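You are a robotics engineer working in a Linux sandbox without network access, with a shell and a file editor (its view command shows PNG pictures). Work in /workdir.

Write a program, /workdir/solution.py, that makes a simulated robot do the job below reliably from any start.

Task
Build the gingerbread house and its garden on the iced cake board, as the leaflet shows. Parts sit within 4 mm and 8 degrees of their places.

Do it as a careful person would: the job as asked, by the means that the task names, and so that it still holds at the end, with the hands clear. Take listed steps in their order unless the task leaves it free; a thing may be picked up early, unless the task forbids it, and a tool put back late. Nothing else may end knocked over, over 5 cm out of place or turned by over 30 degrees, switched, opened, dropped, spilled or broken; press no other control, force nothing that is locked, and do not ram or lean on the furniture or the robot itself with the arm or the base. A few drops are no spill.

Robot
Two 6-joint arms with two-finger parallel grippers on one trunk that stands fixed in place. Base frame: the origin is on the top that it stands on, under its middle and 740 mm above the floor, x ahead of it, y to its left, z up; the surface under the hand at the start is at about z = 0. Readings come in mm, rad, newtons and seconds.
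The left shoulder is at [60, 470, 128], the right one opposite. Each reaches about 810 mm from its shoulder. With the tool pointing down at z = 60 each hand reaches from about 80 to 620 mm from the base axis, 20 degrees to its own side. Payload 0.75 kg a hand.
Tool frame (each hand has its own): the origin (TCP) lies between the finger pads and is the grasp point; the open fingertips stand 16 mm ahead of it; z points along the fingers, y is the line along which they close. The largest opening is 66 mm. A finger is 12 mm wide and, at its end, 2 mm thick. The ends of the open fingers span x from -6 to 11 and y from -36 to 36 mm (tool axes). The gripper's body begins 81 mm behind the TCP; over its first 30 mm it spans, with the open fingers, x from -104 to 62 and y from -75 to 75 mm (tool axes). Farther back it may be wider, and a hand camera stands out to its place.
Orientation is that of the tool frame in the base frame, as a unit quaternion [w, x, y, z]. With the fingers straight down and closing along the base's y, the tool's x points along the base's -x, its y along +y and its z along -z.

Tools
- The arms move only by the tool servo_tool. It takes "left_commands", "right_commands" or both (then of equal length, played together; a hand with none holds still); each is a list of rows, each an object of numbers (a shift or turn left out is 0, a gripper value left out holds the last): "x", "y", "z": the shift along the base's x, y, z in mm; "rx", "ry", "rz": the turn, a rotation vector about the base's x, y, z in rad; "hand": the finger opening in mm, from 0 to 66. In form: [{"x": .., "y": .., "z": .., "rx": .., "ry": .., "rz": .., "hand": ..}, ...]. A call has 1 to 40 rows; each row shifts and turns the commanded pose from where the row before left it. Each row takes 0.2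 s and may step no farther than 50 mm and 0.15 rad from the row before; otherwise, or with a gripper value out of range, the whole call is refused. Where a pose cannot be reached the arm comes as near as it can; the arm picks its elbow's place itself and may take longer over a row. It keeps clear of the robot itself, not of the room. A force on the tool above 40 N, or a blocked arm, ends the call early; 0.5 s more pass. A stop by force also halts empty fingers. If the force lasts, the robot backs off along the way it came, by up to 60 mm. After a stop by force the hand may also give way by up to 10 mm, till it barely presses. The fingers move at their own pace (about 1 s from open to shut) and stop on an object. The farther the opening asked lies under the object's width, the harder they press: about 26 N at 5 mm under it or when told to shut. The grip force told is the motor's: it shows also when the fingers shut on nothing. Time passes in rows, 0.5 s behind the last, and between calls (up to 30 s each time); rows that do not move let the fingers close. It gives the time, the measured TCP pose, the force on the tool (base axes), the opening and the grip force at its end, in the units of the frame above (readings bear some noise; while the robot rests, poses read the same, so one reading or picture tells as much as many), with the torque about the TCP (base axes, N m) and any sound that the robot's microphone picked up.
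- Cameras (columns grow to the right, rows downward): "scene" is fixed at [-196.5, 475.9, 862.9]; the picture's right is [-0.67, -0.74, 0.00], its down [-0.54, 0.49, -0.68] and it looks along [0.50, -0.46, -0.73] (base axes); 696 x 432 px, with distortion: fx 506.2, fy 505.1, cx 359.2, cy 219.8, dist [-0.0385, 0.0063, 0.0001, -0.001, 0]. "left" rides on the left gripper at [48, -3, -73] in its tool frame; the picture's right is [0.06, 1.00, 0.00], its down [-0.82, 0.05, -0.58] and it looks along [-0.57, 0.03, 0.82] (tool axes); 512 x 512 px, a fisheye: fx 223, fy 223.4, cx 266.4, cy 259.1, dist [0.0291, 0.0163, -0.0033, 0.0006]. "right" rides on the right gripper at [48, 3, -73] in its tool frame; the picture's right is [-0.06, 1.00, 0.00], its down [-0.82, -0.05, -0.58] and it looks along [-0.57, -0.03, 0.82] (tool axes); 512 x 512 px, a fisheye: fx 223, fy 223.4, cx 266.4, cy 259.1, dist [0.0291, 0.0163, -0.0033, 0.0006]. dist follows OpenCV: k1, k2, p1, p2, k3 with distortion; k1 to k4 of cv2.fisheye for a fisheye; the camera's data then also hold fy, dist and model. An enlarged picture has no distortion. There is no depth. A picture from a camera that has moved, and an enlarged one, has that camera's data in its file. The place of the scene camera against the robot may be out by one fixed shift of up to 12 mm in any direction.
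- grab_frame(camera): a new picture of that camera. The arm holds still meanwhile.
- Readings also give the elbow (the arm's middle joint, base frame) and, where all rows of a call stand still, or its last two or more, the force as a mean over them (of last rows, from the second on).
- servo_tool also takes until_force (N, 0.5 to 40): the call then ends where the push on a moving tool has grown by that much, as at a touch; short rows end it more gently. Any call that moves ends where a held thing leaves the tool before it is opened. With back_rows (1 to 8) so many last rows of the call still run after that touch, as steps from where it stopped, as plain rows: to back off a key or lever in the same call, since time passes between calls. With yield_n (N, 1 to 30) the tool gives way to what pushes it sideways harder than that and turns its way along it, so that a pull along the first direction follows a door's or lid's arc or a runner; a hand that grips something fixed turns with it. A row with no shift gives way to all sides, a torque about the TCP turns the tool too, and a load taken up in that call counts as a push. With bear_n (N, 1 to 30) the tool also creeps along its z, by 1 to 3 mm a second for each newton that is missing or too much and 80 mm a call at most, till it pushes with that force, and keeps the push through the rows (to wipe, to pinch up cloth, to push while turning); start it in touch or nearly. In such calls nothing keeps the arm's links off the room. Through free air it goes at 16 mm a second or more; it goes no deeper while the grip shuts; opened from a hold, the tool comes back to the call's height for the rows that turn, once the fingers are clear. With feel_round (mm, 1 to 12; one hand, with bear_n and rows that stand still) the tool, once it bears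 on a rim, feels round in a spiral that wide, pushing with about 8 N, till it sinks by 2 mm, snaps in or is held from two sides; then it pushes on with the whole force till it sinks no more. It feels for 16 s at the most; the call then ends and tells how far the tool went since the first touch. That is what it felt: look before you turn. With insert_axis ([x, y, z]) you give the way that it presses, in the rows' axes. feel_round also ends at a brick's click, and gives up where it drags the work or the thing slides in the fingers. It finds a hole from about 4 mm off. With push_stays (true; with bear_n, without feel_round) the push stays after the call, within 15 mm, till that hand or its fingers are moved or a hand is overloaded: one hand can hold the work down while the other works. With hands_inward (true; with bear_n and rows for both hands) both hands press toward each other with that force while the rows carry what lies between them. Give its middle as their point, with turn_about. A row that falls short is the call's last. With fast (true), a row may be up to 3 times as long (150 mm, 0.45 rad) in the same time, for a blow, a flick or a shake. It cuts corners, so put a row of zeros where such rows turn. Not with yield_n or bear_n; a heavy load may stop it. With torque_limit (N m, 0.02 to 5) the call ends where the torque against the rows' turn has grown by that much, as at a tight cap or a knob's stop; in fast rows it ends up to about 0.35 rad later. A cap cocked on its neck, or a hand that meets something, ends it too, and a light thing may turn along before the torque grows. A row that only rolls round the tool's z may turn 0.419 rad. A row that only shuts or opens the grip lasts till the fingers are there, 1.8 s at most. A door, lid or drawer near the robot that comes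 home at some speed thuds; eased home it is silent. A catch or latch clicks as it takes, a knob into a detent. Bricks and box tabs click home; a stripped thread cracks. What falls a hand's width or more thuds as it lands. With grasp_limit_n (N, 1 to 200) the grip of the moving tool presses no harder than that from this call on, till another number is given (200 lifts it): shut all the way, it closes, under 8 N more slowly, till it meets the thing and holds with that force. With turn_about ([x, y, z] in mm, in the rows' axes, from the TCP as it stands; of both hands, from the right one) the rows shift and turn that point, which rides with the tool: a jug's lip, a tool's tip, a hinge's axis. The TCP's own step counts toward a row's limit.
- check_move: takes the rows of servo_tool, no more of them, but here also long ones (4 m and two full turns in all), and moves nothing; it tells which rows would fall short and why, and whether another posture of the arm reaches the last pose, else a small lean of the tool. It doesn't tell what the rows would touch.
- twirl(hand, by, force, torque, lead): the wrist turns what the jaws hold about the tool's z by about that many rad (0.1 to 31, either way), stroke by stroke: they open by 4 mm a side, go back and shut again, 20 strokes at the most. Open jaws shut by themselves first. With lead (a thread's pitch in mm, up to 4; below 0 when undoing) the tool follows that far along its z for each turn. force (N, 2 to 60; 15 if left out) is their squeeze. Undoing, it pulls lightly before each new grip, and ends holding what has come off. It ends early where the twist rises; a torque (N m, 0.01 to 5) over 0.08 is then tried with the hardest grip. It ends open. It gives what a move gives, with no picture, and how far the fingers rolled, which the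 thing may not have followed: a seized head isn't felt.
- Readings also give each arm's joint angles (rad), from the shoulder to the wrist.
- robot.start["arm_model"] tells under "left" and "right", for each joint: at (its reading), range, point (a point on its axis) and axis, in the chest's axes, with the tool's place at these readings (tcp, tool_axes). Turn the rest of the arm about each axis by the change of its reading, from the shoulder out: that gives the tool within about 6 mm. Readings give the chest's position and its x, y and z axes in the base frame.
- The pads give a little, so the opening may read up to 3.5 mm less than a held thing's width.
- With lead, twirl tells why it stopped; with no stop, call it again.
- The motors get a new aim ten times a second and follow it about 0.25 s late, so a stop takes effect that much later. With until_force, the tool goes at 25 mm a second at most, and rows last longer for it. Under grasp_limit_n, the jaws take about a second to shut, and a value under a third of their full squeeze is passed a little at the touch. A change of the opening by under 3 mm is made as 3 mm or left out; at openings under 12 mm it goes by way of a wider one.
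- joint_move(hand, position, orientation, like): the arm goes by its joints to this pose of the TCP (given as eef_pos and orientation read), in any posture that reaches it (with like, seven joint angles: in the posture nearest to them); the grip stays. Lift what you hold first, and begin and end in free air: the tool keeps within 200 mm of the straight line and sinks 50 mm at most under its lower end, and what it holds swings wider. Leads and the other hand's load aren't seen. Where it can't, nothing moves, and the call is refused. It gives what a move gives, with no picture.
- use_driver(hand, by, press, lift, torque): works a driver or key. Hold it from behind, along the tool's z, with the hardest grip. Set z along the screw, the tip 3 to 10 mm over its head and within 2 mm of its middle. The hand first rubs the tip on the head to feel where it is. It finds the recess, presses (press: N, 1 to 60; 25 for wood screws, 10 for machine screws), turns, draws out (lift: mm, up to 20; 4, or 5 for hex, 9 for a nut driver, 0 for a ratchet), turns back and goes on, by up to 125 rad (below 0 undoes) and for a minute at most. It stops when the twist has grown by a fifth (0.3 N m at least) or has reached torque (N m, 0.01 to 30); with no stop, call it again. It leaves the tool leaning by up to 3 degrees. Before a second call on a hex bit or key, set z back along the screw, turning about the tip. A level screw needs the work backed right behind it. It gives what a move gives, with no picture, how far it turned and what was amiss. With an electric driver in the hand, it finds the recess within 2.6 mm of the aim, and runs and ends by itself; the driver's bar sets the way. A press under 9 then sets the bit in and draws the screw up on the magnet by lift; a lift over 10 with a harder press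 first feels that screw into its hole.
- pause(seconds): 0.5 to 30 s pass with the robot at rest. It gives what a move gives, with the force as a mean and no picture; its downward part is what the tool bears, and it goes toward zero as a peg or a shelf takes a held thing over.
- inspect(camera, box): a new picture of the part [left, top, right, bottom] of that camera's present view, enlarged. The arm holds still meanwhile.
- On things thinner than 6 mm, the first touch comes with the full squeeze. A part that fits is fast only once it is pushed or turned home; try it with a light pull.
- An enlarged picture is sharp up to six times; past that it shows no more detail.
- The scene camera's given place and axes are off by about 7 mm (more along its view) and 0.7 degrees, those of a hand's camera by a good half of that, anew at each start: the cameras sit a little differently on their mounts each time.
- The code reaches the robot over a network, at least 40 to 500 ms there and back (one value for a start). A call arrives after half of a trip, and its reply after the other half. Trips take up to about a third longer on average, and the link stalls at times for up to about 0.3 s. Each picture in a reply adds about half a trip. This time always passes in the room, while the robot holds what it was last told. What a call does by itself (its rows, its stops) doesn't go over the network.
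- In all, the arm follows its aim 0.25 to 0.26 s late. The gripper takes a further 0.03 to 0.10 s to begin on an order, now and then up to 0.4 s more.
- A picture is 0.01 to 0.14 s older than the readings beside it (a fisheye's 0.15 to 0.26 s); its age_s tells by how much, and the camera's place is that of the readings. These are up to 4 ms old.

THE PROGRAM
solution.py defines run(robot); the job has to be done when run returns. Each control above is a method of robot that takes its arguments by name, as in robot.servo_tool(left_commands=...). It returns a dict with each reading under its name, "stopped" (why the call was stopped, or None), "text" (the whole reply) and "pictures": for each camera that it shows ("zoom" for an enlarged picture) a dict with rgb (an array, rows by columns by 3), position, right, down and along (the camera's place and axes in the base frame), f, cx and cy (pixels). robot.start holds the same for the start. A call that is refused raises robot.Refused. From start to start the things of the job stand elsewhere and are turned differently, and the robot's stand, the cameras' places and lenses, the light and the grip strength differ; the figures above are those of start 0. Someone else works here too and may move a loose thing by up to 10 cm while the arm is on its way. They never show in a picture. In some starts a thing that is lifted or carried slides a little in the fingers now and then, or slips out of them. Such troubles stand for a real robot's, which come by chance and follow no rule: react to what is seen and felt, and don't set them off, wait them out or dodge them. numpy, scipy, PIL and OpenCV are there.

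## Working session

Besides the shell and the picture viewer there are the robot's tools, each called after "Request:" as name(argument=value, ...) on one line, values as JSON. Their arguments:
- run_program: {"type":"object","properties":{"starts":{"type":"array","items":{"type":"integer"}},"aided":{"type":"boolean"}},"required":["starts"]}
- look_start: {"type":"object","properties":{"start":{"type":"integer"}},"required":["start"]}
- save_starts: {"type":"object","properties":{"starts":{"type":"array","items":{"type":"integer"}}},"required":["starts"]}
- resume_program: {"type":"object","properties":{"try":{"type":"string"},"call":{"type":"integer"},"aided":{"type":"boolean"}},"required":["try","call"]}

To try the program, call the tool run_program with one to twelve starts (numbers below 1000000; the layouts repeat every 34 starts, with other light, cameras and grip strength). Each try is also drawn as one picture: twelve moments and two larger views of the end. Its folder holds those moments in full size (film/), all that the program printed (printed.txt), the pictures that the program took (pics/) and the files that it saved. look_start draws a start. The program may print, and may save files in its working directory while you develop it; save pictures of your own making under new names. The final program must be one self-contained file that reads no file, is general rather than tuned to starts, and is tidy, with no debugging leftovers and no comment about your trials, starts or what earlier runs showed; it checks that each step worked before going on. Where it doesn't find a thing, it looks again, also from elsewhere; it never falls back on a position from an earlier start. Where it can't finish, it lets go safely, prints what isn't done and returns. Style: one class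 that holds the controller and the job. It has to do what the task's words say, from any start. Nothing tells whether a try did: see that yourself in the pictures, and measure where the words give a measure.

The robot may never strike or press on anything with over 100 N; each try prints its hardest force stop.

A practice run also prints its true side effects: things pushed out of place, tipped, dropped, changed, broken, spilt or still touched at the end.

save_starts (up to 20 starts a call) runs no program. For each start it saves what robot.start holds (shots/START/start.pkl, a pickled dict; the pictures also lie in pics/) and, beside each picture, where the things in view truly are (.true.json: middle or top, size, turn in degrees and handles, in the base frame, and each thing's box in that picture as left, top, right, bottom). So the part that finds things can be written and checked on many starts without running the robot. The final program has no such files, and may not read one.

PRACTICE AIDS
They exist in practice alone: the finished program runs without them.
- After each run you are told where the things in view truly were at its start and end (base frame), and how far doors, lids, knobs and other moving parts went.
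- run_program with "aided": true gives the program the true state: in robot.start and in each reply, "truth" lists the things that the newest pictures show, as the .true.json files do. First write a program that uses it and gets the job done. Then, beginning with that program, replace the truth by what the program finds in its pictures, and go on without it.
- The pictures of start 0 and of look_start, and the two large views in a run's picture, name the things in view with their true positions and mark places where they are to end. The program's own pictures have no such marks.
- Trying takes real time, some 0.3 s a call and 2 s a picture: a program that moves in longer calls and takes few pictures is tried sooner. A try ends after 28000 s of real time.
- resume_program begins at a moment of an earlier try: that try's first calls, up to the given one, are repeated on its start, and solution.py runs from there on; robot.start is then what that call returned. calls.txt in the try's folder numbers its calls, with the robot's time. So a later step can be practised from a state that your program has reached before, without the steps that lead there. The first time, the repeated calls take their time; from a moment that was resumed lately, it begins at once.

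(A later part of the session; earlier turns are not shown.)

```bash
cd /workdir; sed -n 1,420p src/job.py
```

```text
from world import *
from plan import *
from find import *

# ---------------------------------------------------------------- the controller and the job

ROW_KEYS = ('x', 'y', 'z', 'rx', 'ry', 'rz')
DRIFT = spread(0.6, 0.2)
GRIP_FORCE, LIFT, ATTEMPTS = 16.0, 28 * UP, 6
SURVEYS = [[('left', 290, 290), ('right', 290, -290)], [('left', 300, 50), ('right', 260, -50)],
           [('left', 170, 170), ('right', 170, -170)], [('left', 330, 400), ('right', 330, -400)]]
SAG, FRICTION = np.radians([[0, 1.1, 0.34, 0, 0, 0], [0.17, 0.97, 0.41, 0.21, 0.23, 0.22]])
BEARING = ('window gable', 'doorway gable', 'wall', 'roof', 'split-top tree')
PECKS = [(0, 0), (0, 0), (0, 0), (0, 0.6), (0.6, 0), (0, -0.6), (-0.6, 0), (0, 0)]
UNSEEN = placed(solid((OTHER, [block((60, 500), (-500, 500), (0, 122))])), np.eye(4))


def read_pose(reply, hand):
    w, x, y, z = reply[hand + '_orientation']
    return frame(reply[hand + '_eef_pos'], Rotation.from_quat([x, y, z, w]).as_matrix())


def friction_lag(hand, q, sliding):
    """About how far the joints' readings trail their commands; sliding runs from -1, backwards, to 1, forwards."""
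    load = np.radians([0, loads(hand, q)[1] - 7, 0, 0, 0, 0])
    return SAG + 0.155 * load - 0.8 * sliding * (FRICTION + 0.085 * load)


def matching(sort, T, place):
    """A place, taken the way round that is nearest to a part's pose T."""
    return min((place @ twin for twin in sort.twins), key=lambda goal: np.linalg.norm(gap(T, goal)[3:]))


def misfit(sort, T, place):
    """How far a part at T lies from a place, in mm and degrees."""
    goal = matching(sort, T, place)
    return np.linalg.norm(carry(T - goal, sort.body.middle)), np.degrees(np.linalg.norm(gap(T, goal)[3:]))


def sits(part, place):
    """Whether a part on the board is in its place, with something to spare."""
    mm, degrees = misfit(part.sort, part.local, place)
    return mm < 3.3 and degrees < 6.5


def has_slipped(hand):
    return hand.load is not None and hand.width < hand.grasp.width - 4.5


class Builder:
    """Builds the gingerbread house and its garden with both arms, guided by the two hand cameras."""

    def __init__(self, robot):
        self.robot = robot
        self.kinds = make_kinds()
        self.belief = Record(P=np.zeros((0, 0)), nodes=[], views=[])
        self.hands = {name: self.new_hand(name) for name in SIDE}
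        self.board = add_node(self.belief, None, np.eye(4), spread(1, 1), name='board', body=board_body(), found=False,
                              doubted=False)
        names = [step.name for step in LEAFLET]
        self.parts = [add_node(self.belief, None, np.eye(4), spread(1, 1), name=name, sort=self.kinds[name],
                               body=self.kinds[name].body, found=False, goal=None, rise=LIFT, doubts=0) for name in names]
        self.holders, self.hazards, self.shunned, self.searches = [], [ROOM, UNSEEN], [], 0

    def new_hand(self, name):
        belief, read = self.belief, read_pose(self.robot.start, name)
        mount = inverse(read) @ as_view(self.robot.start['pictures'][name]).read
        doubt = np.radians([2.5] * 6 + [0.1, 0.3, 0.6, 0.6])
        arm = add_node(belief, None, np.zeros(10), doubt, hand=name, q=backward(name, read))
        tool = add_node(belief, arm, np.eye(4), DRIFT)
        return Record(name=name, arm=arm, tool=tool, mount=mount, camera=add_node(belief, tool, mount, spread(3, 0.3)),
                      fingers=[add_node(belief, tool, pose(y=33 * s), body=b) for s, b in zip((1, -1), FINGERS)],
                      width=66.0, load=None, grasp=None, tint=None, command=None, aim=arm.q,
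                      sliding=np.zeros(6), close_in=False, shut=False)

    def other(self, hand):
        return self.hands[OTHER_HAND[hand.name]]

    def holder_of(self, part):
        return next((hand for hand in self.hands.values() if hand.load is part), None)

    # ------------------------------------------------------------ where things are

    def joints(self, name, T):
        """The joint readings at which a hand's tool is truly at the poses T."""
        hand = self.hands[name]
        q = backward(name, T @ inverse(hand.tool.local))
        return q - (error_shares(name, q) @ hand.arm.local if q.ndim == 1 else hand.arm.local[:6])

    def tool_at(self, hand, q):
        """The tool's true pose at the joint readings q."""
        return forward(hand.name, q + error_shares(hand.name, q) @ hand.arm.local) @ hand.tool.local

    def bodies(self, hand, q=None):
        """The gripper, the forearm and the load of a hand, as they are or at other joint readings."""
        frames = links(hand.name, (hand.arm.q if q is None else q) + hand.arm.local[:6])
        T = hand.tool.T if q is None else frames[6]
        load = [placed(hand.load.body, T @ hand.load.local)] if hand.load else []
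        return hand_at(T, hand.width) + [placed(FOREARM_BODY, frames[2])] + load

    def standing(self, but=None):
        """All that stands on the table."""
        held = [hand.load for hand in self.hands.values()]
        return self.holders + [thing for thing in [self.board] + self.parts
                               if thing.found and not any(thing is other for other in held + [but])]

    def set_down(self, thing, T, sigma):
        """Takes a thing to stand at T on the table, whatever was believed of it before."""
        thing.parent, thing.local, thing.found = None, T, True
        loosen(self.belief, thing, sigma, keep=0)
        settle(self.belief)

    def lose(self, part):
        """Takes a part to have gone astray, somewhere near where it last was."""
        self.set_down(part, part.T, spread(5, 5))
        part.found = False

    def obstacles(self, hand):
        return self.hazards + self.standing() + self.bodies(self.other(hand))

    def in_sight(self, hand):
        """All that a hand's camera may see."""
        other = self.other(hand)
        loads_held = [each.load for each in (hand, other) if each.load]
        return self.standing() + loads_held + hand.fingers + self.bodies(other)[:4]

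    # ------------------------------------------------------------ moving

    def note(self, reply, moved):
        """Follows the hands to their poses as read; what was known of a reading's own error fades with the way gone."""
        for hand in self.hands.values():
            q = backward(hand.name, read_pose(reply, hand.name))
            keep = np.exp(-np.linalg.norm(q - hand.arm.q) / 0.35 - (0.03 if hand is moved else 0.005))
            hand.arm.q, hand.tool.local = q, nudged(np.eye(4), keep * gap(np.eye(4), hand.tool.local))
            loosen(self.belief, hand.tool, DRIFT * np.sqrt(1 - keep ** 2), keep=keep)
            hand.width = reply[hand.name + '_width']
            for finger, side in zip(hand.fingers, (1, -1)):
                finger.local = pose(y=side * hand.width / 2)
        settle(self.belief)

    def take_command(self, hand):
        """Sets the arm's commanded pose, which all rows build on, to a known one that leaves the arm where it is."""
        q = hand.arm.q - friction_lag(hand.name, hand.arm.q, 0)
        T = forward(hand.name, q)
        x, y, z, w = Rotation.from_matrix(T[:3, :3]).as_quat().tolist()
        reply = self.robot.joint_move(hand=hand.name, position=T[:3, 3].tolist(), orientation=[w, x, y, z],
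                                      like=np.insert(q, 2, 0).tolist())
        self.note(reply, hand)
        hand.command, hand.aim, hand.sliding = T, hand.arm.q, np.zeros(6)

    def send(self, hand, rows, **options):
        reply = self.robot.servo_tool(**{hand.name + '_commands': rows}, **options)
        self.note(reply, hand)
        self.say('text', [line for line in reply['text'].split('\n') if line.split(':')[0] not in reply]) #DEV
        if reply['stopped'] or 'out of reach' in reply['text']:
            for each in self.hands.values():
                each.command, each.aim = None, each.arm.q
            loosen(self.belief, self.board, spread(3, 3, 0, 0, 0, 1))
            raise RuntimeError('a move was stopped: %s' % (reply['stopped'] or 'out of reach'))
        if any(has_slipped(each) for each in self.hands.values()):
            raise RuntimeError('a part has slipped out of the fingers')

    def drive(self, hand, postures):
        """Leads the joints' readings through postures, one a row, with commands that make up for most of the friction.

        Rows are rounded as the robot takes them, so that its commanded pose stays known."""
        if hand.command is None:
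            self.take_command(hand)
        rows = []
        for q in postures:
            hand.sliding = np.clip(hand.sliding + (q - hand.aim) / (0.15 * FRICTION), -1, 1)
            command = forward(hand.name, q - friction_lag(hand.name, q, hand.sliding))
            step = gap(hand.command, command)
            count = int(max(np.linalg.norm(step[:3]) / 48, np.linalg.norm(step[3:]) / 0.145)) + 1
            step, hand.aim = np.r_[(step[:3] / count).round(1), (step[3:] / count).round(4)], q
            rows += [dict(zip(ROW_KEYS, step.tolist()))] * count
            hand.command = nudged(hand.command, count * step)
        rows.append({'x': 0.0})
        for k in range(0, len(rows), 40):
            self.send(hand, rows[k:k + 40])

    def leg(self, hand, start, end, pace):
        """Postures from start to end, up to pace mm apart, that slow down toward both."""
        length = np.abs((end - start) * JOINT_LEVERS * [1, 1, 1, 1.2, 1.1, 2.4]).max()
        count = int(1.5 * length / pace) + 2
        return [start + (end - start) * (3 - 2 * t) * t * t for t in np.linspace(0, 1, count + 1)[1:]]

    def way_to(self, hand, q, margin=14.0, detours=0):
        return find_way(hand.name, hand.aim, q, lambda at: self.bodies(hand, at), self.obstacles(hand), margin, detours)

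    def follow(self, hand, way):
        self.say('way', hand.name, len(way), np.degrees(way[-1]).round()) #DEV
        self.drive(hand, [at for a, b in zip([hand.aim] + way, way) for at in self.leg(hand, a, b, 36)])

    def travel(self, hand, q):
        """Goes to a posture by a way that keeps clear of everything; a hand that is hemmed in first goes straight up."""
        for _ in range(4):
            way, higher = self.way_to(hand, q) or self.way_to(hand, q, 5.0, 12), raised(hand.tool.T, 35)
            if way:
                return self.follow(hand, way)
            if clearance(self.bodies(hand), self.obstacles(hand), 8) >= 8 or leeway(self.joints(hand.name, higher)) < -4:
                break
            self.slide(hand, higher, 6)
        raise RuntimeError('no free way for the %s hand' % hand.name)

    def slide(self, hand, T, pace):
        """Moves the tool along a straight line."""
        start = self.tool_at(hand, hand.aim)
        step = gap(start, T)
        count = int(max(np.linalg.norm(step[:3]), 150 * np.linalg.norm(step[3:])) / pace) + 1
        self.drive(hand, [self.joints(hand.name, nudged(start, step * (k + 1) / count)) for k in range(count)])

    def steer(self, hand, T, point, way):
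        """A short move along way that also makes up for how far a point on the tool lies aside of its place at T."""
        tilt = gap(hand.tool.T, T)[3:]
        tilt *= 0.7 * max(0.0, 1 - 0.005 / max(np.linalg.norm(tilt), 1e-9))
        miss = carry(T, point) - carry(hand.tool.T, point)
        start = self.tool_at(hand, hand.aim) @ pose(*point)
        step = np.r_[0.8 * miss + 0.2 * way * (miss @ way), tilt]
        self.slide(hand, nudged(start, step) @ pose(*-point), 3)

    def approach(self, hand, T, point, way, tolerance):
        """Comes to T along way in ever shorter steps, till a point on the tool lies within tolerance sideways.

        Gives False where something is in the way."""
        due, lost = None, 0.0
        for _ in range(16):
            miss = carry(T, point) - carry(hand.tool.T, point)
            ahead = miss @ way
            aside = np.linalg.norm(miss - ahead * way)
            lost = 0.0 if due is None else max(0.0, lost + ahead - due)
            self.say('  app %.2f lost %.1f' % (ahead, lost), (miss - ahead * way).round(2), np.degrees(gap(hand.tool.T, T)[3:]).round(2), self.robot.last.get(hand.name + '_ft_force')) #DEV
            if -2 < ahead < 1.5 and aside < tolerance or lost > 6:
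                break
            left = 0.45 * ahead - 0.5 if ahead > -0.7 else 7
            due = left + 0.4 * abs(ahead - left)
            self.steer(hand, pose(*-left * way) @ T, point, way)
        return lost <= 6

    def push(self, hand, T, point, way, stride=3):
        """Goes on along way toward T in short steps, with a point on the tool in line; gives False if it is held up."""
        ahead, lost = carry(T - hand.tool.T, point) @ way, 0.0
        for _ in range(60):
            if lost > stride or ahead < stride / 3:
                break
            self.steer(hand, raised(T, stride - ahead, way), point, way)
            before, ahead = ahead, carry(T - hand.tool.T, point) @ way
            lost = max(0.0, lost + stride / 1.5 - 1.5 * (before - ahead))
            miss = carry(T - hand.tool.T, point) #DEV
            self.say('  down lost %.1f h %.1f' % (lost, ahead), (miss - way * ahead).round(2), np.degrees(gap(hand.tool.T, T)[3:]).round(2), self.robot.last.get(hand.name + '_ft_force')) #DEV
        return ahead < stride / 3

    def relax(self, hand):
        """Takes back whatever the arm presses with, so that it stays where it is by friction alone."""
        hand.aim, hand.sliding = hand.arm.q, np.zeros(6)
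        self.drive(hand, [hand.aim])

    def grip(self, hand, width):
        hand.shut = width == 0
        self.send(hand, [{'hand': float(width)}, {'x': 0.0}], grasp_limit_n=GRIP_FORCE)

    def rest(self, hand):
        if np.abs(hand.aim - REST[hand.name]).max() > 0.05:
            self.travel(hand, REST[hand.name])

    # ------------------------------------------------------------ looking

    def picture(self, hand, points=None):
        """A picture of a hand's camera, enlarged round some points if they fill only a part of it."""
        box = None
        if points is not None:
            local = carry(inverse(hand.camera.T), points)
            pixels = project(as_view(self.robot.start['pictures'][hand.name]), local)
            half = np.clip(np.ptp(pixels, axis=0).max() / 2 + 10, 44, 150)
            middle = np.clip((pixels.min(0) + pixels.max(0)) / 2, half, 512 - half)
            box = np.r_[middle - half, middle + half].round().astype(int).tolist() if half < 150 else None
        if box:
            shot = self.robot.inspect(camera=hand.name, box=box)['pictures']['zoom']
        else:
            shot = self.robot.grab_frame(camera=hand.name)['pictures'][hand.name]
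        view = as_view(shot, white_of(shot['rgb']) if hand.tint is None else hand.tint)
        view.camera, view.hand = hand.camera, hand
        self.belief.views = [old for old in self.belief.views if old.hand is not hand] + [view]
        settle(self.belief)
        return view

    def measure(self, views, *things, least=0.4):
        """Finds things in the views, near where they are believed to be, and takes that in; gives the fit, or 0."""
        pairs = [(view, thing, self.in_sight(view.hand)) for view in views for thing in things]
        step, quality = search(self.belief, pairs)
        before = things[0].T #DEV
        lines = [] #DEV
        if quality >= least:
            shift(self.belief, step)
            lines = refine(self.belief, pairs, step)
        self.seen(views, things[0], quality, lines, before) #DEV
        return quality if quality >= least else 0.0

    def spot(self, hands, part, views=None):
        """Measures a part in close views; where it does not fit well there, it is also sought more widely."""
        views, before = views or self.close_views(hands, part), remember(self.belief)
        near = self.measure(views, part)
        if near < 0.6:
            nearby = remember(self.belief)
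            recall(self.belief, before)
            if self.seek(hands, part) > near + 0.05:
                return True
            recall(self.belief, nearby)
        return near > 0

    def seek(self, hands, part):
        """Measures a part that may have tipped, or swung round between the fingers or on its foot; gives the fit, or 0."""
        holder = self.holder_of(part)
        views = [self.picture(hand, carry(part.T, part.body.middle) + block(*[(-55, 55)] * 3)) for hand in hands]
        swings = [part.local]
        if holder:
            swings += [pose(*PINCH, pitch=angle) @ pose(*-PINCH) @ part.local for angle in range(20, 360, 20)]
        elif part.T[2, 2] > 0.9 and (part.parent is None or part.sort.holder is SOCKET):
            swings += [part.local @ pose(yaw=angle) for angle in range(20, 360 // len(part.sort.twins), 20)]
        fits = [search(*self.trial(views, part, part.T @ inverse(part.local) @ local, spread(3, 7)), 300)[1] for local in swings]
        if max(fits) > max(fits[0] + 0.1, 0.55):
            part.local = swings[np.argmax(fits)]
        if holder:
            self.doubt_grip(holder, spread(5, 0.3, 5, 2, 15, 2))
        else:
            loosen(self.belief, part, spread(3, 3, 3, 7, 7, 7))
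            settle(self.belief)
        if not self.measure(views, part):
            return 0.0
        loosen(self.belief, part, spread(0.7, 1.5))
        return self.measure(self.close_views(hands, part), part)

    def trial(self, views, part, T, sigma):
        """A belief of its own about a copy of a part at T, and the pairs by which to search for that copy in some views."""
        trial, copy = on_trial(part.body, T, sigma)
        return trial, [(pinned(view), copy, [copy if thing is part else thing for thing in self.in_sight(view.hand)])
                       for view in views]

    def check_way_round(self, hands, part):
        """Makes sure by the hands' last pictures that a part does not lie end for end, if its ends differ or it has fallen over."""
        if len(part.sort.twins) == 1 or part.parent is None and part.T[2, 2] < 0.9:
            votes, count = np.sum([lead(view, part, part.T @ part.sort.flip, self.in_sight(view.hand))
                                   for view in self.belief.views if any(view.hand is hand for hand in hands)], axis=0)
            self.say('  round %.0f of %d' % (votes, count)) #DEV
            if votes > 8 + 0.25 * count:
                part.local = part.local @ part.sort.flip
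                settle(self.belief)
                raise RuntimeError('the %s lies the other way round' % part.name)

    def close_views(self, hands, part, more=()):
        """Pictures of a part, and of more points; a hand that holds it finds out how far it gives between the fingers."""
        views = [self.picture(hand, np.vstack([self.around(part), *more])) for hand in hands]
        for hand, view in zip(hands, views):
            if hand.load is part:
                axis, middle = part.local[1, :3], carry(inverse(part.local), PINCH)
                share = min((hand.width + 1) / hand.grasp.width, 1.0)
                trial, (pair,) = self.trial([view], part, part.T, spread(1.5, 2))
                for reach in (7, 4):
                    pair[1].body = squashed(part.sort.body, share, axis, middle)
                    shift(trial, search(trial, [pair], 300)[0])
                    share = min(share * (1 + widening(find_edges(outline(*pair), reach), axis, 0.4 / hand.grasp.width)), 1.0)
                part.body = squashed(part.sort.body, share, axis, middle)
                self.say('  squash %.3f width %.1f of %.1f' % (share, hand.width, hand.grasp.width)) #DEV
        return views

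    def point_camera(self, hand, eye, marks, slants=(20, 8), keep_off=(), roll=None):
        """Takes a hand's camera to eye, facing some marks, if it gets there freely; its last joint may be asked to be near roll."""
        marks = np.atleast_2d(marks)
        tools = sighting(eye, marks.mean(0), hand.mount, slants)
        postures = self.joints(hand.name, tools)
        hidden = np.array([np.isfinite(first_met(hand_at(T, hand.width)[:2], eye, unit(marks - eye))[0]).mean() for T in tools])
        effort = np.abs(postures - hand.aim).sum(1) / 10 if roll is None else np.abs(postures[:, 5] - roll)
        for k in np.argsort((12 - leeway(postures)).clip(0) / 4 + tools[:, 2, 2] + effort + 6 * hidden)[:3]:
            q = postures[k]
            if leeway(q) > 4 and hidden[k] < 0.2 and clearance(self.bodies(hand, q), self.obstacles(hand) + list(keep_off), 25, 25) >= 25:
                way = self.way_to(hand, q)
                if way:
                    self.follow(hand, way)
                    return True
        return False

    def watch(self, hand, marks, other=None, keep_off=(), but=None):
        """Takes a hand to a good place to look at marks from, if there is one; another hand may be looking already."""
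        screens = self.standing(but) + self.bodies(self.other(hand))[:4]
        places = vantage_points(marks, screens, other)
        wider = np.r_[marks, marks.mean(0) + 1.3 * (marks - marks.mean(0))]
        return any(self.point_camera(hand, eye, wider, (14, 2), keep_off) for eye in places)

    def survey(self, hand, target):
        """Pictures of the table around a target, from above and from all sides that the hand gets to."""
        views = []
        for around, up in [(0, 90)] + [(angle, 58) for angle in range(0, 360, 60)]:
            if any(self.point_camera(hand, target + pose(yaw=around, pitch=-up - more)[:3, 0] * reach, target, (0, 10))
                   for more, reach in ((0, 340), (0, 290), (10, 320), (15, 270))):
                views.append(fixed(self.picture(hand)))
        return views

    # ------------------------------------------------------------ getting ready

    def locate_board(self):
        """Looks for the board from above, from one place after another."""
        for name, x, y, z in (('left', 250, 130, 310), ('right', 250, -130, 310), ('left', 340, 40, 350), ('right', 200, -40, 350)):
            hand, board = self.hands[name], self.board
            self.rest(self.other(hand))
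            if hand.load or not self.point_camera(hand, np.array([x, y, z]), (300, 0, 0)):
                continue
            view, before = self.picture(hand), remember(self.belief)
            for sigma in (10, 40) if board.found else ():
                loosen(self.belief, board, spread(sigma, sigma, 0, 0, 0, sigma / 4))
                if self.measure([view], board, least=0.5):
                    return
            known = board.found
            self.set_down(board, find_board([fixed(view)], board.body), spread(15, 15, 0.5, 0.2, 0.2, 5))
            if self.measure([view], board, least=0.5):
                return
            board.found = known
            recall(self.belief, before)
        raise RuntimeError('the board is not to be seen')

    def calibrate(self, hand):
```

```bash
cd /workdir; sed -n 420,840p src/job.py
```

```text
    def calibrate(self, hand):
        """Looks at the board and at the fingers from several postures, which shows the arm's and the camera's errors."""
        self.rest(self.other(hand))
        good = 0
        for x, y, z, roll in [(250, 130, 290, 0), (230, 70, 265, 1), (340, 170, 255, -1), (230, 220, 285, 2),
                              (300, 80, 260, -2), (370, 240, 290, 1), (210, 130, 270, -1)]:
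            eye = np.array([x, -SIDE[hand.name] * y, z])
            if not self.point_camera(hand, eye, carry(self.board.T, (0, 0, ICING)), (20,), roll=1.1 * roll):
                continue
            view = self.picture(hand)
            if not self.measure([view], self.board, least=0.5):
                continue
            good += 1
            if good == 1:
                hand.tint = white_in(view, self.board, self.in_sight(hand))
                self.measure([view], *hand.fingers, least=0.6)
                loosen(self.belief, hand.camera, spread(0.7, 0.2))
            if good in (2, 4):
                self.grip(hand, 20)
                self.measure([self.picture(hand, carry(hand.tool.T, block((-12, 12), (-25, 25), (-15, 20))))],
                             *hand.fingers, least=0.7)
                self.grip(hand, 66)
        self.say('CAL', hand.name, good, hand.tint, np.degrees(hand.arm.local), gap(hand.mount, hand.camera.local) * [1, 1, 1, 57, 57, 57]) #DEV
        if good < 3:
            raise RuntimeError('the %s camera does not make out the board' % hand.name)

    def take_stock(self, name=None):
        """Finds anew the parts that are not in place, from more and more places while one is missing.

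        With the name of a part that has gone astray, it also looks where that last was, and asks only for that."""
        for hand in self.hands.values():
            self.rest(hand)
        loose = [part for part in self.parts if part.goal is None]
        astray = [part.T[:2, 3] for part in loose if part.name == name and not part.found and part.T[:3, 3].any()]
        rounds = [[('left' if y > 0 else 'right', x, y) for x, y in astray] + SURVEYS[0]] + SURVEYS[1:]
        for part in loose:
            part.found = False
        self.holders, self.hazards = [holder for holder in self.holders if holder.parent is None], [ROOM, UNSEEN]
        views = []
        self.searches += 1
        for count, surveys in enumerate(rounds, 1):
            for side, x, y in surveys:
                views += self.survey(self.hands[side], np.array([x, y, 30.0]))
                self.rest(self.hands[side])
            if count < min(self.searches, 2):
                continue
            known = [thing for thing in [self.board] + self.parts if thing.found]
            guessed = find_parts(views, [part.sort for part in loose], known, self.kinds.get(name))
            self.dump_survey(views, guessed) #DEV
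            if all(sum(guess.sort is part.sort for guess in guessed) == sum(each.sort is part.sort for each in loose)
                   for part in loose if name in (None, part.name)):
                break
        for guess in guessed:
            part = next(part for part in loose if part.sort is guess.sort and not part.found)
            sunk = min(self.around(part, guess.T)[:, 2].min(), 0)
            self.set_down(part, raised(guess.T, -sunk), spread(2, 2, 2, 2, 2, 120 / part.body.half[0]))
            part.rise = LIFT
            self.say('FOUND', part.name, part.T[:3, 3].round(), 'yaw %.0f up %.2f score %.2f gain %d' % (heading(part.T), part.T[2, 2], guess.score, guess.gain)) #DEV
            if guess.holder:
                self.holders.append(add_node(self.belief, part, np.eye(4), body=guess.holder))
        self.hazards = [ROOM]

    # ------------------------------------------------------------ handling a part

    def around(self, part, T=None):
        return carry(part.T if T is None else T, part.body.corners)

    def reach_for(self, hand, part, grasp):
        """Closes a hand on a part, standing or in the other hand, with two looks at it on the way in."""
        self.grip(hand, grasp.opening)
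        first = stand_off(part.T @ grasp.T, hand.width, [part])
        self.travel(hand, self.joints(hand.name, backed(part.T @ grasp.T, first)))
        hand.close_in = True
        if part.parent is None:
            loosen(self.belief, part, spread(2.5, 2.5, 1.5, 0.7, 0.7, 1.5))
        for back in (first - 23, 0):
            if not self.spot([hand], part):
                part.found = False
                raise RuntimeError('the %s is not where it was' % part.name)
            if back:
                self.check_way_round([hand], part)
            target = backed(part.T @ grasp.T, back)
            shift_mm, turn_rad = np.linalg.norm(gap(backed(hand.tool.T, -23 if back else 23 - first), target).reshape(2, 3), axis=1)
            if shift_mm > 25 or turn_rad > 0.35:
                raise RuntimeError('the %s lies otherwise than it seemed' % part.name)
            if not self.approach(hand, target, PINCH, hand.tool.T[:3, 2], 1.5 if back else 0.7):
                raise RuntimeError('the fingers do not get round the %s' % part.name)
        slip = gap(part.T @ grasp.T, hand.tool.T) #DEV
        self.grip(hand, 0)
        self.say('grasped', hand.width, grasp.width, slip[:3].round(2), np.degrees(slip[3:]).round(2)) #DEV
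        if not grasp.width - 4.5 < hand.width < grasp.width + 2.5:
            part.found = False
            raise RuntimeError('the fingers did not shut on the %s' % part.name)
        for holder in self.holders:
            if holder.parent is part:
                holder.parent, holder.local = None, holder.T
        miss = gap(np.eye(4), inverse(part.T @ grasp.T) @ hand.tool.T) * [1, 0, 1, 0, 1, 0]
        part.parent, part.local, part.goal = hand.tool, inverse(grasp.T @ nudged(np.eye(4), miss)), None
        hand.load, hand.grasp, part.doubts = part, grasp, 0
        self.doubt_grip(hand, spread(0.7, 0.4, 0.7, 1.5, 1.5, 1), keep=0)

    def doubt_grip(self, hand, sigma, keep=1.0):
        loosen(self.belief, hand.load, sigma, keep=keep, pivot=carry(inverse(hand.load.local), PINCH))
        settle(self.belief)

    def check_grip(self, hands):
        """Finds out with the hands' cameras how the part lies in the first of them, even if it has slid."""
        part, before = hands[0].load, hands[0].load.local
        self.doubt_grip(hands[0], spread(1.5, 0.3, 1.5, 1, 3, 1))
        if not self.spot(hands, part):
            part.doubts += 1
            raise RuntimeError('the %s is not to be made out in the hand' % part.name)
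        self.check_way_round(hands, part)
        if np.linalg.norm(gap(before, part.local)[3:]) > 0.25:
            raise RuntimeError('the %s has swung round in the hand' % part.name)

    def let_go(self, hand):
        """Opens the fingers, as far as there is room, and draws the hand back."""
        self.relax(hand)
        part, hand.load, hand.close_in = hand.load, None, True
        if part:
            part.body = part.sort.body
        if hand.shut:
            least, things = min(max(hand.width + 6, 12), 66), self.standing(part)
            width = next((width for width in np.arange(hand.grasp.opening if part else min(hand.width + 15, 66), least, -2)
                          if clearance(hand_at(hand.tool.T, width), things, 1.5) >= 1.5), least)
            self.grip(hand, width)
            if hand.width < width - 2.5:
                self.grip(hand, max(hand.width - 3, least))
        self.slide(hand, backed(hand.tool.T, stand_off(hand.tool.T, hand.width, [each for each in self.parts if each.found])), 6)
        hand.close_in = False

    def put_down(self, hand):
        """Lowers what a hand holds onto the freest spot of the table that it reaches, and lets go."""
        part, things = hand.load, self.standing() + [ROOM]
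        size = np.linalg.norm(carry(part.local, part.body.corners), axis=1).max()
        spots = block(range(120, 440, 20), range(-440, 441, 20), [35])
        room = np.min([distances(thing.body, carry(inverse(thing.T), spots + [0, 0, 100 * (thing is ROOM)]), 120)
                       for thing in things], axis=0)
        self.rest(self.other(hand))
        for spot in spots[np.argsort(-room)]:
            high, low = (pose(*spot[:2], z) @ DOWN for z in (size + 15, 17))
            postures = self.joints(hand.name, np.array([high, low]))
            way = leeway(postures).min() > 5 and self.way_to(hand, postures[0])
            if way:
                self.follow(hand, way)
                self.push(hand, low, PINCH, -UP)
                self.set_down(part, part.T, spread(5, 5))
                self.let_go(hand)
                part.found = False
                return
        raise RuntimeError('there is no room to put the %s down' % part.name)

    def lift(self, hand):
        """Draws the part in a hand straight out of where it stands."""
        top, way = raised(hand.tool.T, 1, hand.load.rise), unit(hand.load.rise)
        if not self.push(hand, top, PINCH, way, 6):
            self.slide(hand, raised(top, 5, way), 3)
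        hand.close_in = False

    def hand_over(self, giver, where, grasp):
        taker, part = self.other(giver), giver.load
        self.rest(taker)
        self.travel(giver, self.joints(giver.name, where @ inverse(part.local)))
        self.check_grip([giver])
        self.reach_for(taker, part, grasp)
        taker.close_in = False
        self.let_go(giver)

    def seat_of(self, part, goal):
        """A part's place on the board, moved along with the parts that it joins, as they truly stand."""
        points, moved = [], []
        for other in self.neighbours(part, goal):
            local = carry(inverse(goal) @ other.goal, other.body.dots)
            near = other.body.dots[distances(part.body, local, 4) < 4]
            points, moved = points + list(carry(other.goal, near)), moved + list(carry(other.local, near))
        if not points:
            return self.board.T @ goal
        (a, at), (b, to) = ((p - p.mean(0), p.mean(0)) for p in (np.array(points) * [1, 1, 0], np.array(moved) * [1, 1, 0]))
        yaw = np.degrees(np.arctan2(np.cross(a, b)[:, 2].sum(), (a * b).sum()))
        return self.board.T @ pose(*to, yaw) @ pose(*-at) @ goal

    def neighbours(self, part, goal):
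        return [other for other in self.parts if other is not part and other.goal is not None
                and clearance([placed(part.body, goal)], [placed(other.body, other.goal)], 3) < 2]

    def doubt_neighbours(self, part, goal):
        """Allows that the parts which a part joins have been pushed aside or have sprung back; one alone leans easily."""
        others = self.neighbours(part, goal)
        for other in others:
            loosen(self.belief, other, spread(0.4, 0.4, 0.2, *[2.0 if len(others) == 1 else 0.7] * 2, 0.6))

    def look_at_work(self, hands, part, goal):
        """Measures the board, the parts that a part joins and the part itself; tells whether the part is seen."""
        views = self.close_views(hands, part, [self.around(part, self.board.T @ goal)])
        fits = [self.measure([view], self.board) for view in views]
        fits += [self.measure(views, other) for other in self.neighbours(part, goal)]
        if not any(fits):
            loosen(self.belief, self.board, spread(4, 4, 0, 0, 0, 1))
            if not self.measure([self.picture(hand) for hand in hands], self.board):
                self.board.doubted = True
                raise RuntimeError('the board is not where it was')
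            views = None
        return self.spot(hands, part, views)

    def examine(self, part, place):
        """Looks at a part on the board with both hands, from two sides; tells whether it sits in its place."""
        marks, lookers = carry(part.T, part.body.dots[::len(part.body.dots) // 30]), []
        first, second = sorted(self.hands.values(), key=lambda hand: SIDE[hand.name] * part.T[1, 3])
        self.rest(second)
        for hand in (first, second):
            lookers += [hand] * self.watch(hand, marks, *lookers, but=part)
        loosen(self.belief, part, spread(1.5, 3))
        part.found = bool(lookers) and self.look_at_work(lookers, part, matching(part.sort, part.local, place))
        self.say('EXAMINED', part.name, len(lookers), part.found, 'miss %.2f mm %.2f deg' % misfit(part.sort, part.local, place)) #DEV
        return part.found and sits(part, place)

    def fit(self, hand, step, goal, short):
        """Leads the part in the hand into its place, to short mm before it, and lets go."""
        part, helper, up = hand.load, self.other(hand), self.board.T[:3, :3] @ step.up
        sideways = np.array([np.cross(self.board.T[:3, 1], up), self.board.T[:3, 1]])

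        def tool_for(height, offset=(0, 0)):
            return raised(self.seat_of(part, goal), 1, height * up + offset @ sideways) @ inverse(part.local)

        def left_to_go():
            return self.around(part) - self.around(part, self.seat_of(part, goal))

        def height():
            return left_to_go().mean(0) @ up

        self.rest(helper)
        self.travel(hand, self.joints(hand.name, tool_for(step.depth + 18)))
        stroke = [body for T in (tool_for(0), backed(tool_for(0), STAND_OFF)) for body in hand_at(T, 30)]
        foot = part.body.dots[np.argsort(carry(goal, part.body.dots)[:, 2])[:len(part.body.dots) // 2:12]]
        marks = carry(raised(self.board.T @ goal, step.depth + 3, up), foot)
        lookers = [hand] + [helper] * (self.watch(helper, marks, hand, stroke))
        loosen(self.belief, self.board, spread(0.5, 0.5, 0, 0, 0, 0.15))
        self.check_grip(lookers)
        self.look_at_work(lookers, part, goal)
        level, part.rise, hand.close_in = step.depth + 2, (step.depth + 8) * up, True
        attempt = -1 #DEV
        for offset in PECKS:
            attempt += 1 #DEV
            point = part.local[:3, 3]
            self.approach(hand, tool_for(level + 7), point, -up, 1.5)
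            self.doubt_grip(hand, spread(0.3, 0.4))
            self.look_at_work(lookers, part, goal)
            if self.approach(hand, tool_for(level, offset), point, -up, 0.45):
                self.push(hand, tool_for(short or -2, offset), point, -up)
            self.doubt_grip(hand, spread(0.7, 0.3, 0.7, 1, 3, 1))
            self.doubt_neighbours(part, goal)
            self.relax(hand)
            self.look_at_work(lookers, part, goal)
            self.say('DOWN', attempt, True, 'height %.1f top %.1f' % (height(), left_to_go()[:, 2].max())) #DEV
            if height() < short + 2.5 and left_to_go()[:, 2].max() < short + 3.5:
                break
            level = min(height(), step.depth) + 2 if left_to_go()[:, 2].max() < height() + 2 else step.depth + 2
            self.slide(hand, raised(hand.tool.T, max(level + 10 - height(), 12), up), 3)
            self.doubt_grip(hand, spread(0.4, 0.2, 0.4, 0.7, 1, 0.4))
            self.doubt_neighbours(part, goal)
        else:
            raise RuntimeError('the %s does not go in' % part.name)
        reparent(self.belief, part, self.board)
        part.local = nudged(part.local, np.r_[0, 0, goal[2, 3] - part.local[2, 3], 0, 0, 0])
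        loosen(self.belief, part, spread(0.7, 0.7, 1 + short / 2, 1.5, 1.5, 1.5))
        self.doubt_neighbours(part, goal)
        self.let_go(hand)
        part.found = self.look_at_work(lookers, part, goal)
        self.say('PLACED', part.name, 'attempt', attempt, part.found, 'miss %.2f mm %.2f deg' % misfit(part.sort, part.local, goal)) #DEV
        if not part.found or not sits(part, goal):
            raise RuntimeError('the %s does not sit in its place' % part.name)
        part.goal = goal

    # ------------------------------------------------------------ the job

    def route_for(self, part, step):
        """The legs by which a part gets to its place on the board; the last tells which way round and how deep."""
        shorts, up = (0, 4, 8) if part.name == 'pointed tree' else (0,), self.board.T[:3, :3] @ step.up
        ends = [(step.place @ twin, short) for twin in part.sort.twins for short in shorts]
        goals = [(raised(self.board.T @ goal, short, up), (step.depth + 10 - short) * up, short / 4) for goal, short in ends]
        hand = self.holder_of(part)
        held = hand and (hand.name, changed(hand.grasp, T=inverse(part.local), cost=0.0, fits=True))
        route = plan_route(part.sort, (part.T, part.rise), goals, self.hazards + self.standing(part), self.joints,
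                           held, self.shunned)
        if route:
            route[-1].goal, route[-1].short = next(end for end, (T, _, _) in zip(ends, goals) if T is route[-1].end)
        return route

    def in_place(self, part, step):
        """Whether a part that is not in a hand sits in a step's place already; it may also have got lost near there."""
        local = inverse(self.board.T) @ part.T
        if self.holder_of(part) or misfit(part.sort, local, step.place)[0] > (9 if part.found else step.depth + 30):
            return False
        if not part.found:
            self.set_down(part, self.board.T @ matching(part.sort, local, step.place), spread(1, 1))
        self.holders = [holder for holder in self.holders if holder.parent is not part]
        reparent(self.belief, part, self.board)
        part.rise = (step.depth + 8) * self.board.T[:3, :3] @ step.up
        if self.examine(part, step.place):
            part.goal = matching(part.sort, part.local, step.place)
        elif not part.found:
            self.lose(part)
        return part.goal is not None

    def put(self, step):
        """Takes a part to its place on the board, by way of the other hand where that is needed."""
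        free = [part for part in self.parts if part.name == step.name and part.goal is None]
        if any(self.in_place(part, step) for part in free):
            return
        if not any(part.parent for part in free) and not all(part.found for part in free):
            self.take_stock(step.name)
            if any(part.found and self.in_place(part, step) for part in free):
                return
        routes = [(self.route_for(part, step), part) for part in [part for part in free if part.parent] or free if part.found]
        routes = [(route, part) for route, part in routes if route]
        if not routes:
            for part in free:
                part.found, part.doubts = False, 2
            raise RuntimeError('no %s is found within reach' % step.name)
        route, part = min(routes, key=lambda each: each[0][0].cost)
        self.say('ROUTE', part.name, [(leg.hand, (leg.grasp.T @ np.r_[PINCH, 1])[:3].round(), leg.grasp.T[:3, 2].round(2)) for leg in route], route[0].cost) #DEV
        self.shunned += [leg.grasp.T for leg in route]
        hand = self.hands[route[0].hand]
        if hand.load is None:
            self.rest(self.other(hand))
            self.reach_for(hand, part, route[0].grasp)
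            self.lift(hand)
        for leg, later in zip(route, route[1:]):
            self.hand_over(self.hands[leg.hand], leg.end, later.grasp)
        self.fit(self.hands[route[-1].hand], step, route[-1].goal, route[-1].short)

    def recover(self):
        """After a mishap: draws the hands out of the work, and finds out what they still hold."""
        for hand in self.hands.values():
            if hand.load and (hand.load.parent is not hand.tool or has_slipped(hand)):
                hand.close_in |= hand.load.parent is not hand.tool
                hand.load.body, hand.load = hand.load.sort.body, None
        for part in self.parts:
            if self.holder_of(part):
                part.found = True
            elif part.parent and not (part.parent is self.board and part.found):
                self.lose(part)
        for hand in sorted(self.hands.values(), key=lambda hand: hand.load is not None):
            if hand.close_in and hand.load:
                self.relax(hand)
                self.lift(hand)
            elif hand.close_in:
                self.let_go(hand)
            if hand.load and hand.load.doubts > 1:
                self.put_down(hand)
        if self.board.doubted:
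            self.locate_board()
            self.board.doubted = False

    def attempt(self, what, action, *arguments):
        """Carries out an action, recovering from mishaps a few times; tells whether it was done."""
        self.shunned, self.searches = [], 0
        for tries in range(ATTEMPTS):
            try:
                if tries:
                    self.recover()
                action(*arguments)
                return True
            except Exception as trouble:
                print('%s: %s' % (what, trouble))
                self.say('TROUBLE', what, trouble) #DEV
                self.trace() #DEV
        return False

    def get_ready(self):
        self.locate_board()
        for hand in self.hands.values():
            self.calibrate(hand)
        self.take_stock()

    def part_at(self, step):
        return next((part for part in self.parts if part.name == step.name and part.goal is not None
                     and misfit(part.sort, part.goal, step.place)[0] < 1), None)

    def look_over(self):
        """Looks at the work from all round; parts that bear no others and no longer sit count as not in place."""
        steps = [step for step in LEAFLET if step.name not in BEARING and self.part_at(step)]
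        parts, seen = [self.part_at(step) for step in steps], np.zeros(len(steps))
        for part in parts:
            loosen(self.belief, part, spread(1.5, 4))
        for x, y in ((150, -190), (-150, -190), (-190, 110), (190, 110)):
            eyes = [carry(self.board.T, (share * x, share * y, 240)) for share in (1, 0.7, 0.4)]
            hand = self.hands['left' if eyes[0][1] > 0 else 'right']
            self.rest(self.other(hand))
            if any(self.point_camera(hand, eye, carry(self.board.T, (x / 4, y / 4, 50)), (8, -4)) for eye in eyes):
                view = self.picture(hand)
                seen += [self.measure([view], thing) for thing in [self.board] + parts][1:]
        for step, part, fit in zip(steps, parts, seen):
            self.say('OVER', part.name, 'fit %.2f' % fit, 'miss %.2f mm %.2f deg' % misfit(part.sort, part.local, step.place)) #DEV
        for step, part, fit in zip(steps, parts, seen):
            if not (fit > 0.9 and sits(part, step.place) or self.examine(part, step.place)):
                part.goal = None

    def clear_hands(self):
        """Puts down what is still held, and takes both hands away from the work."""
        self.recover()
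        for hand in self.hands.values():
            if hand.load:
                self.put_down(hand)
            self.rest(hand)

    def do_steps(self):
        """Carries out, in their order, the steps of the leaflet that are still to do."""
        return all(self.part_at(step) or self.attempt(step.name, self.put, step) for step in LEAFLET)

    def build(self):
        if self.attempt('getting ready', self.get_ready) and self.do_steps() and self.attempt('looking over', self.look_over):
            self.do_steps()
        self.attempt('clearing the hands', self.clear_hands)
        undone = [step.name for step in LEAFLET if not self.part_at(step)]
        print('Not in place: %s.' % ', '.join(undone) if undone else 'The house and its garden are built.')
```

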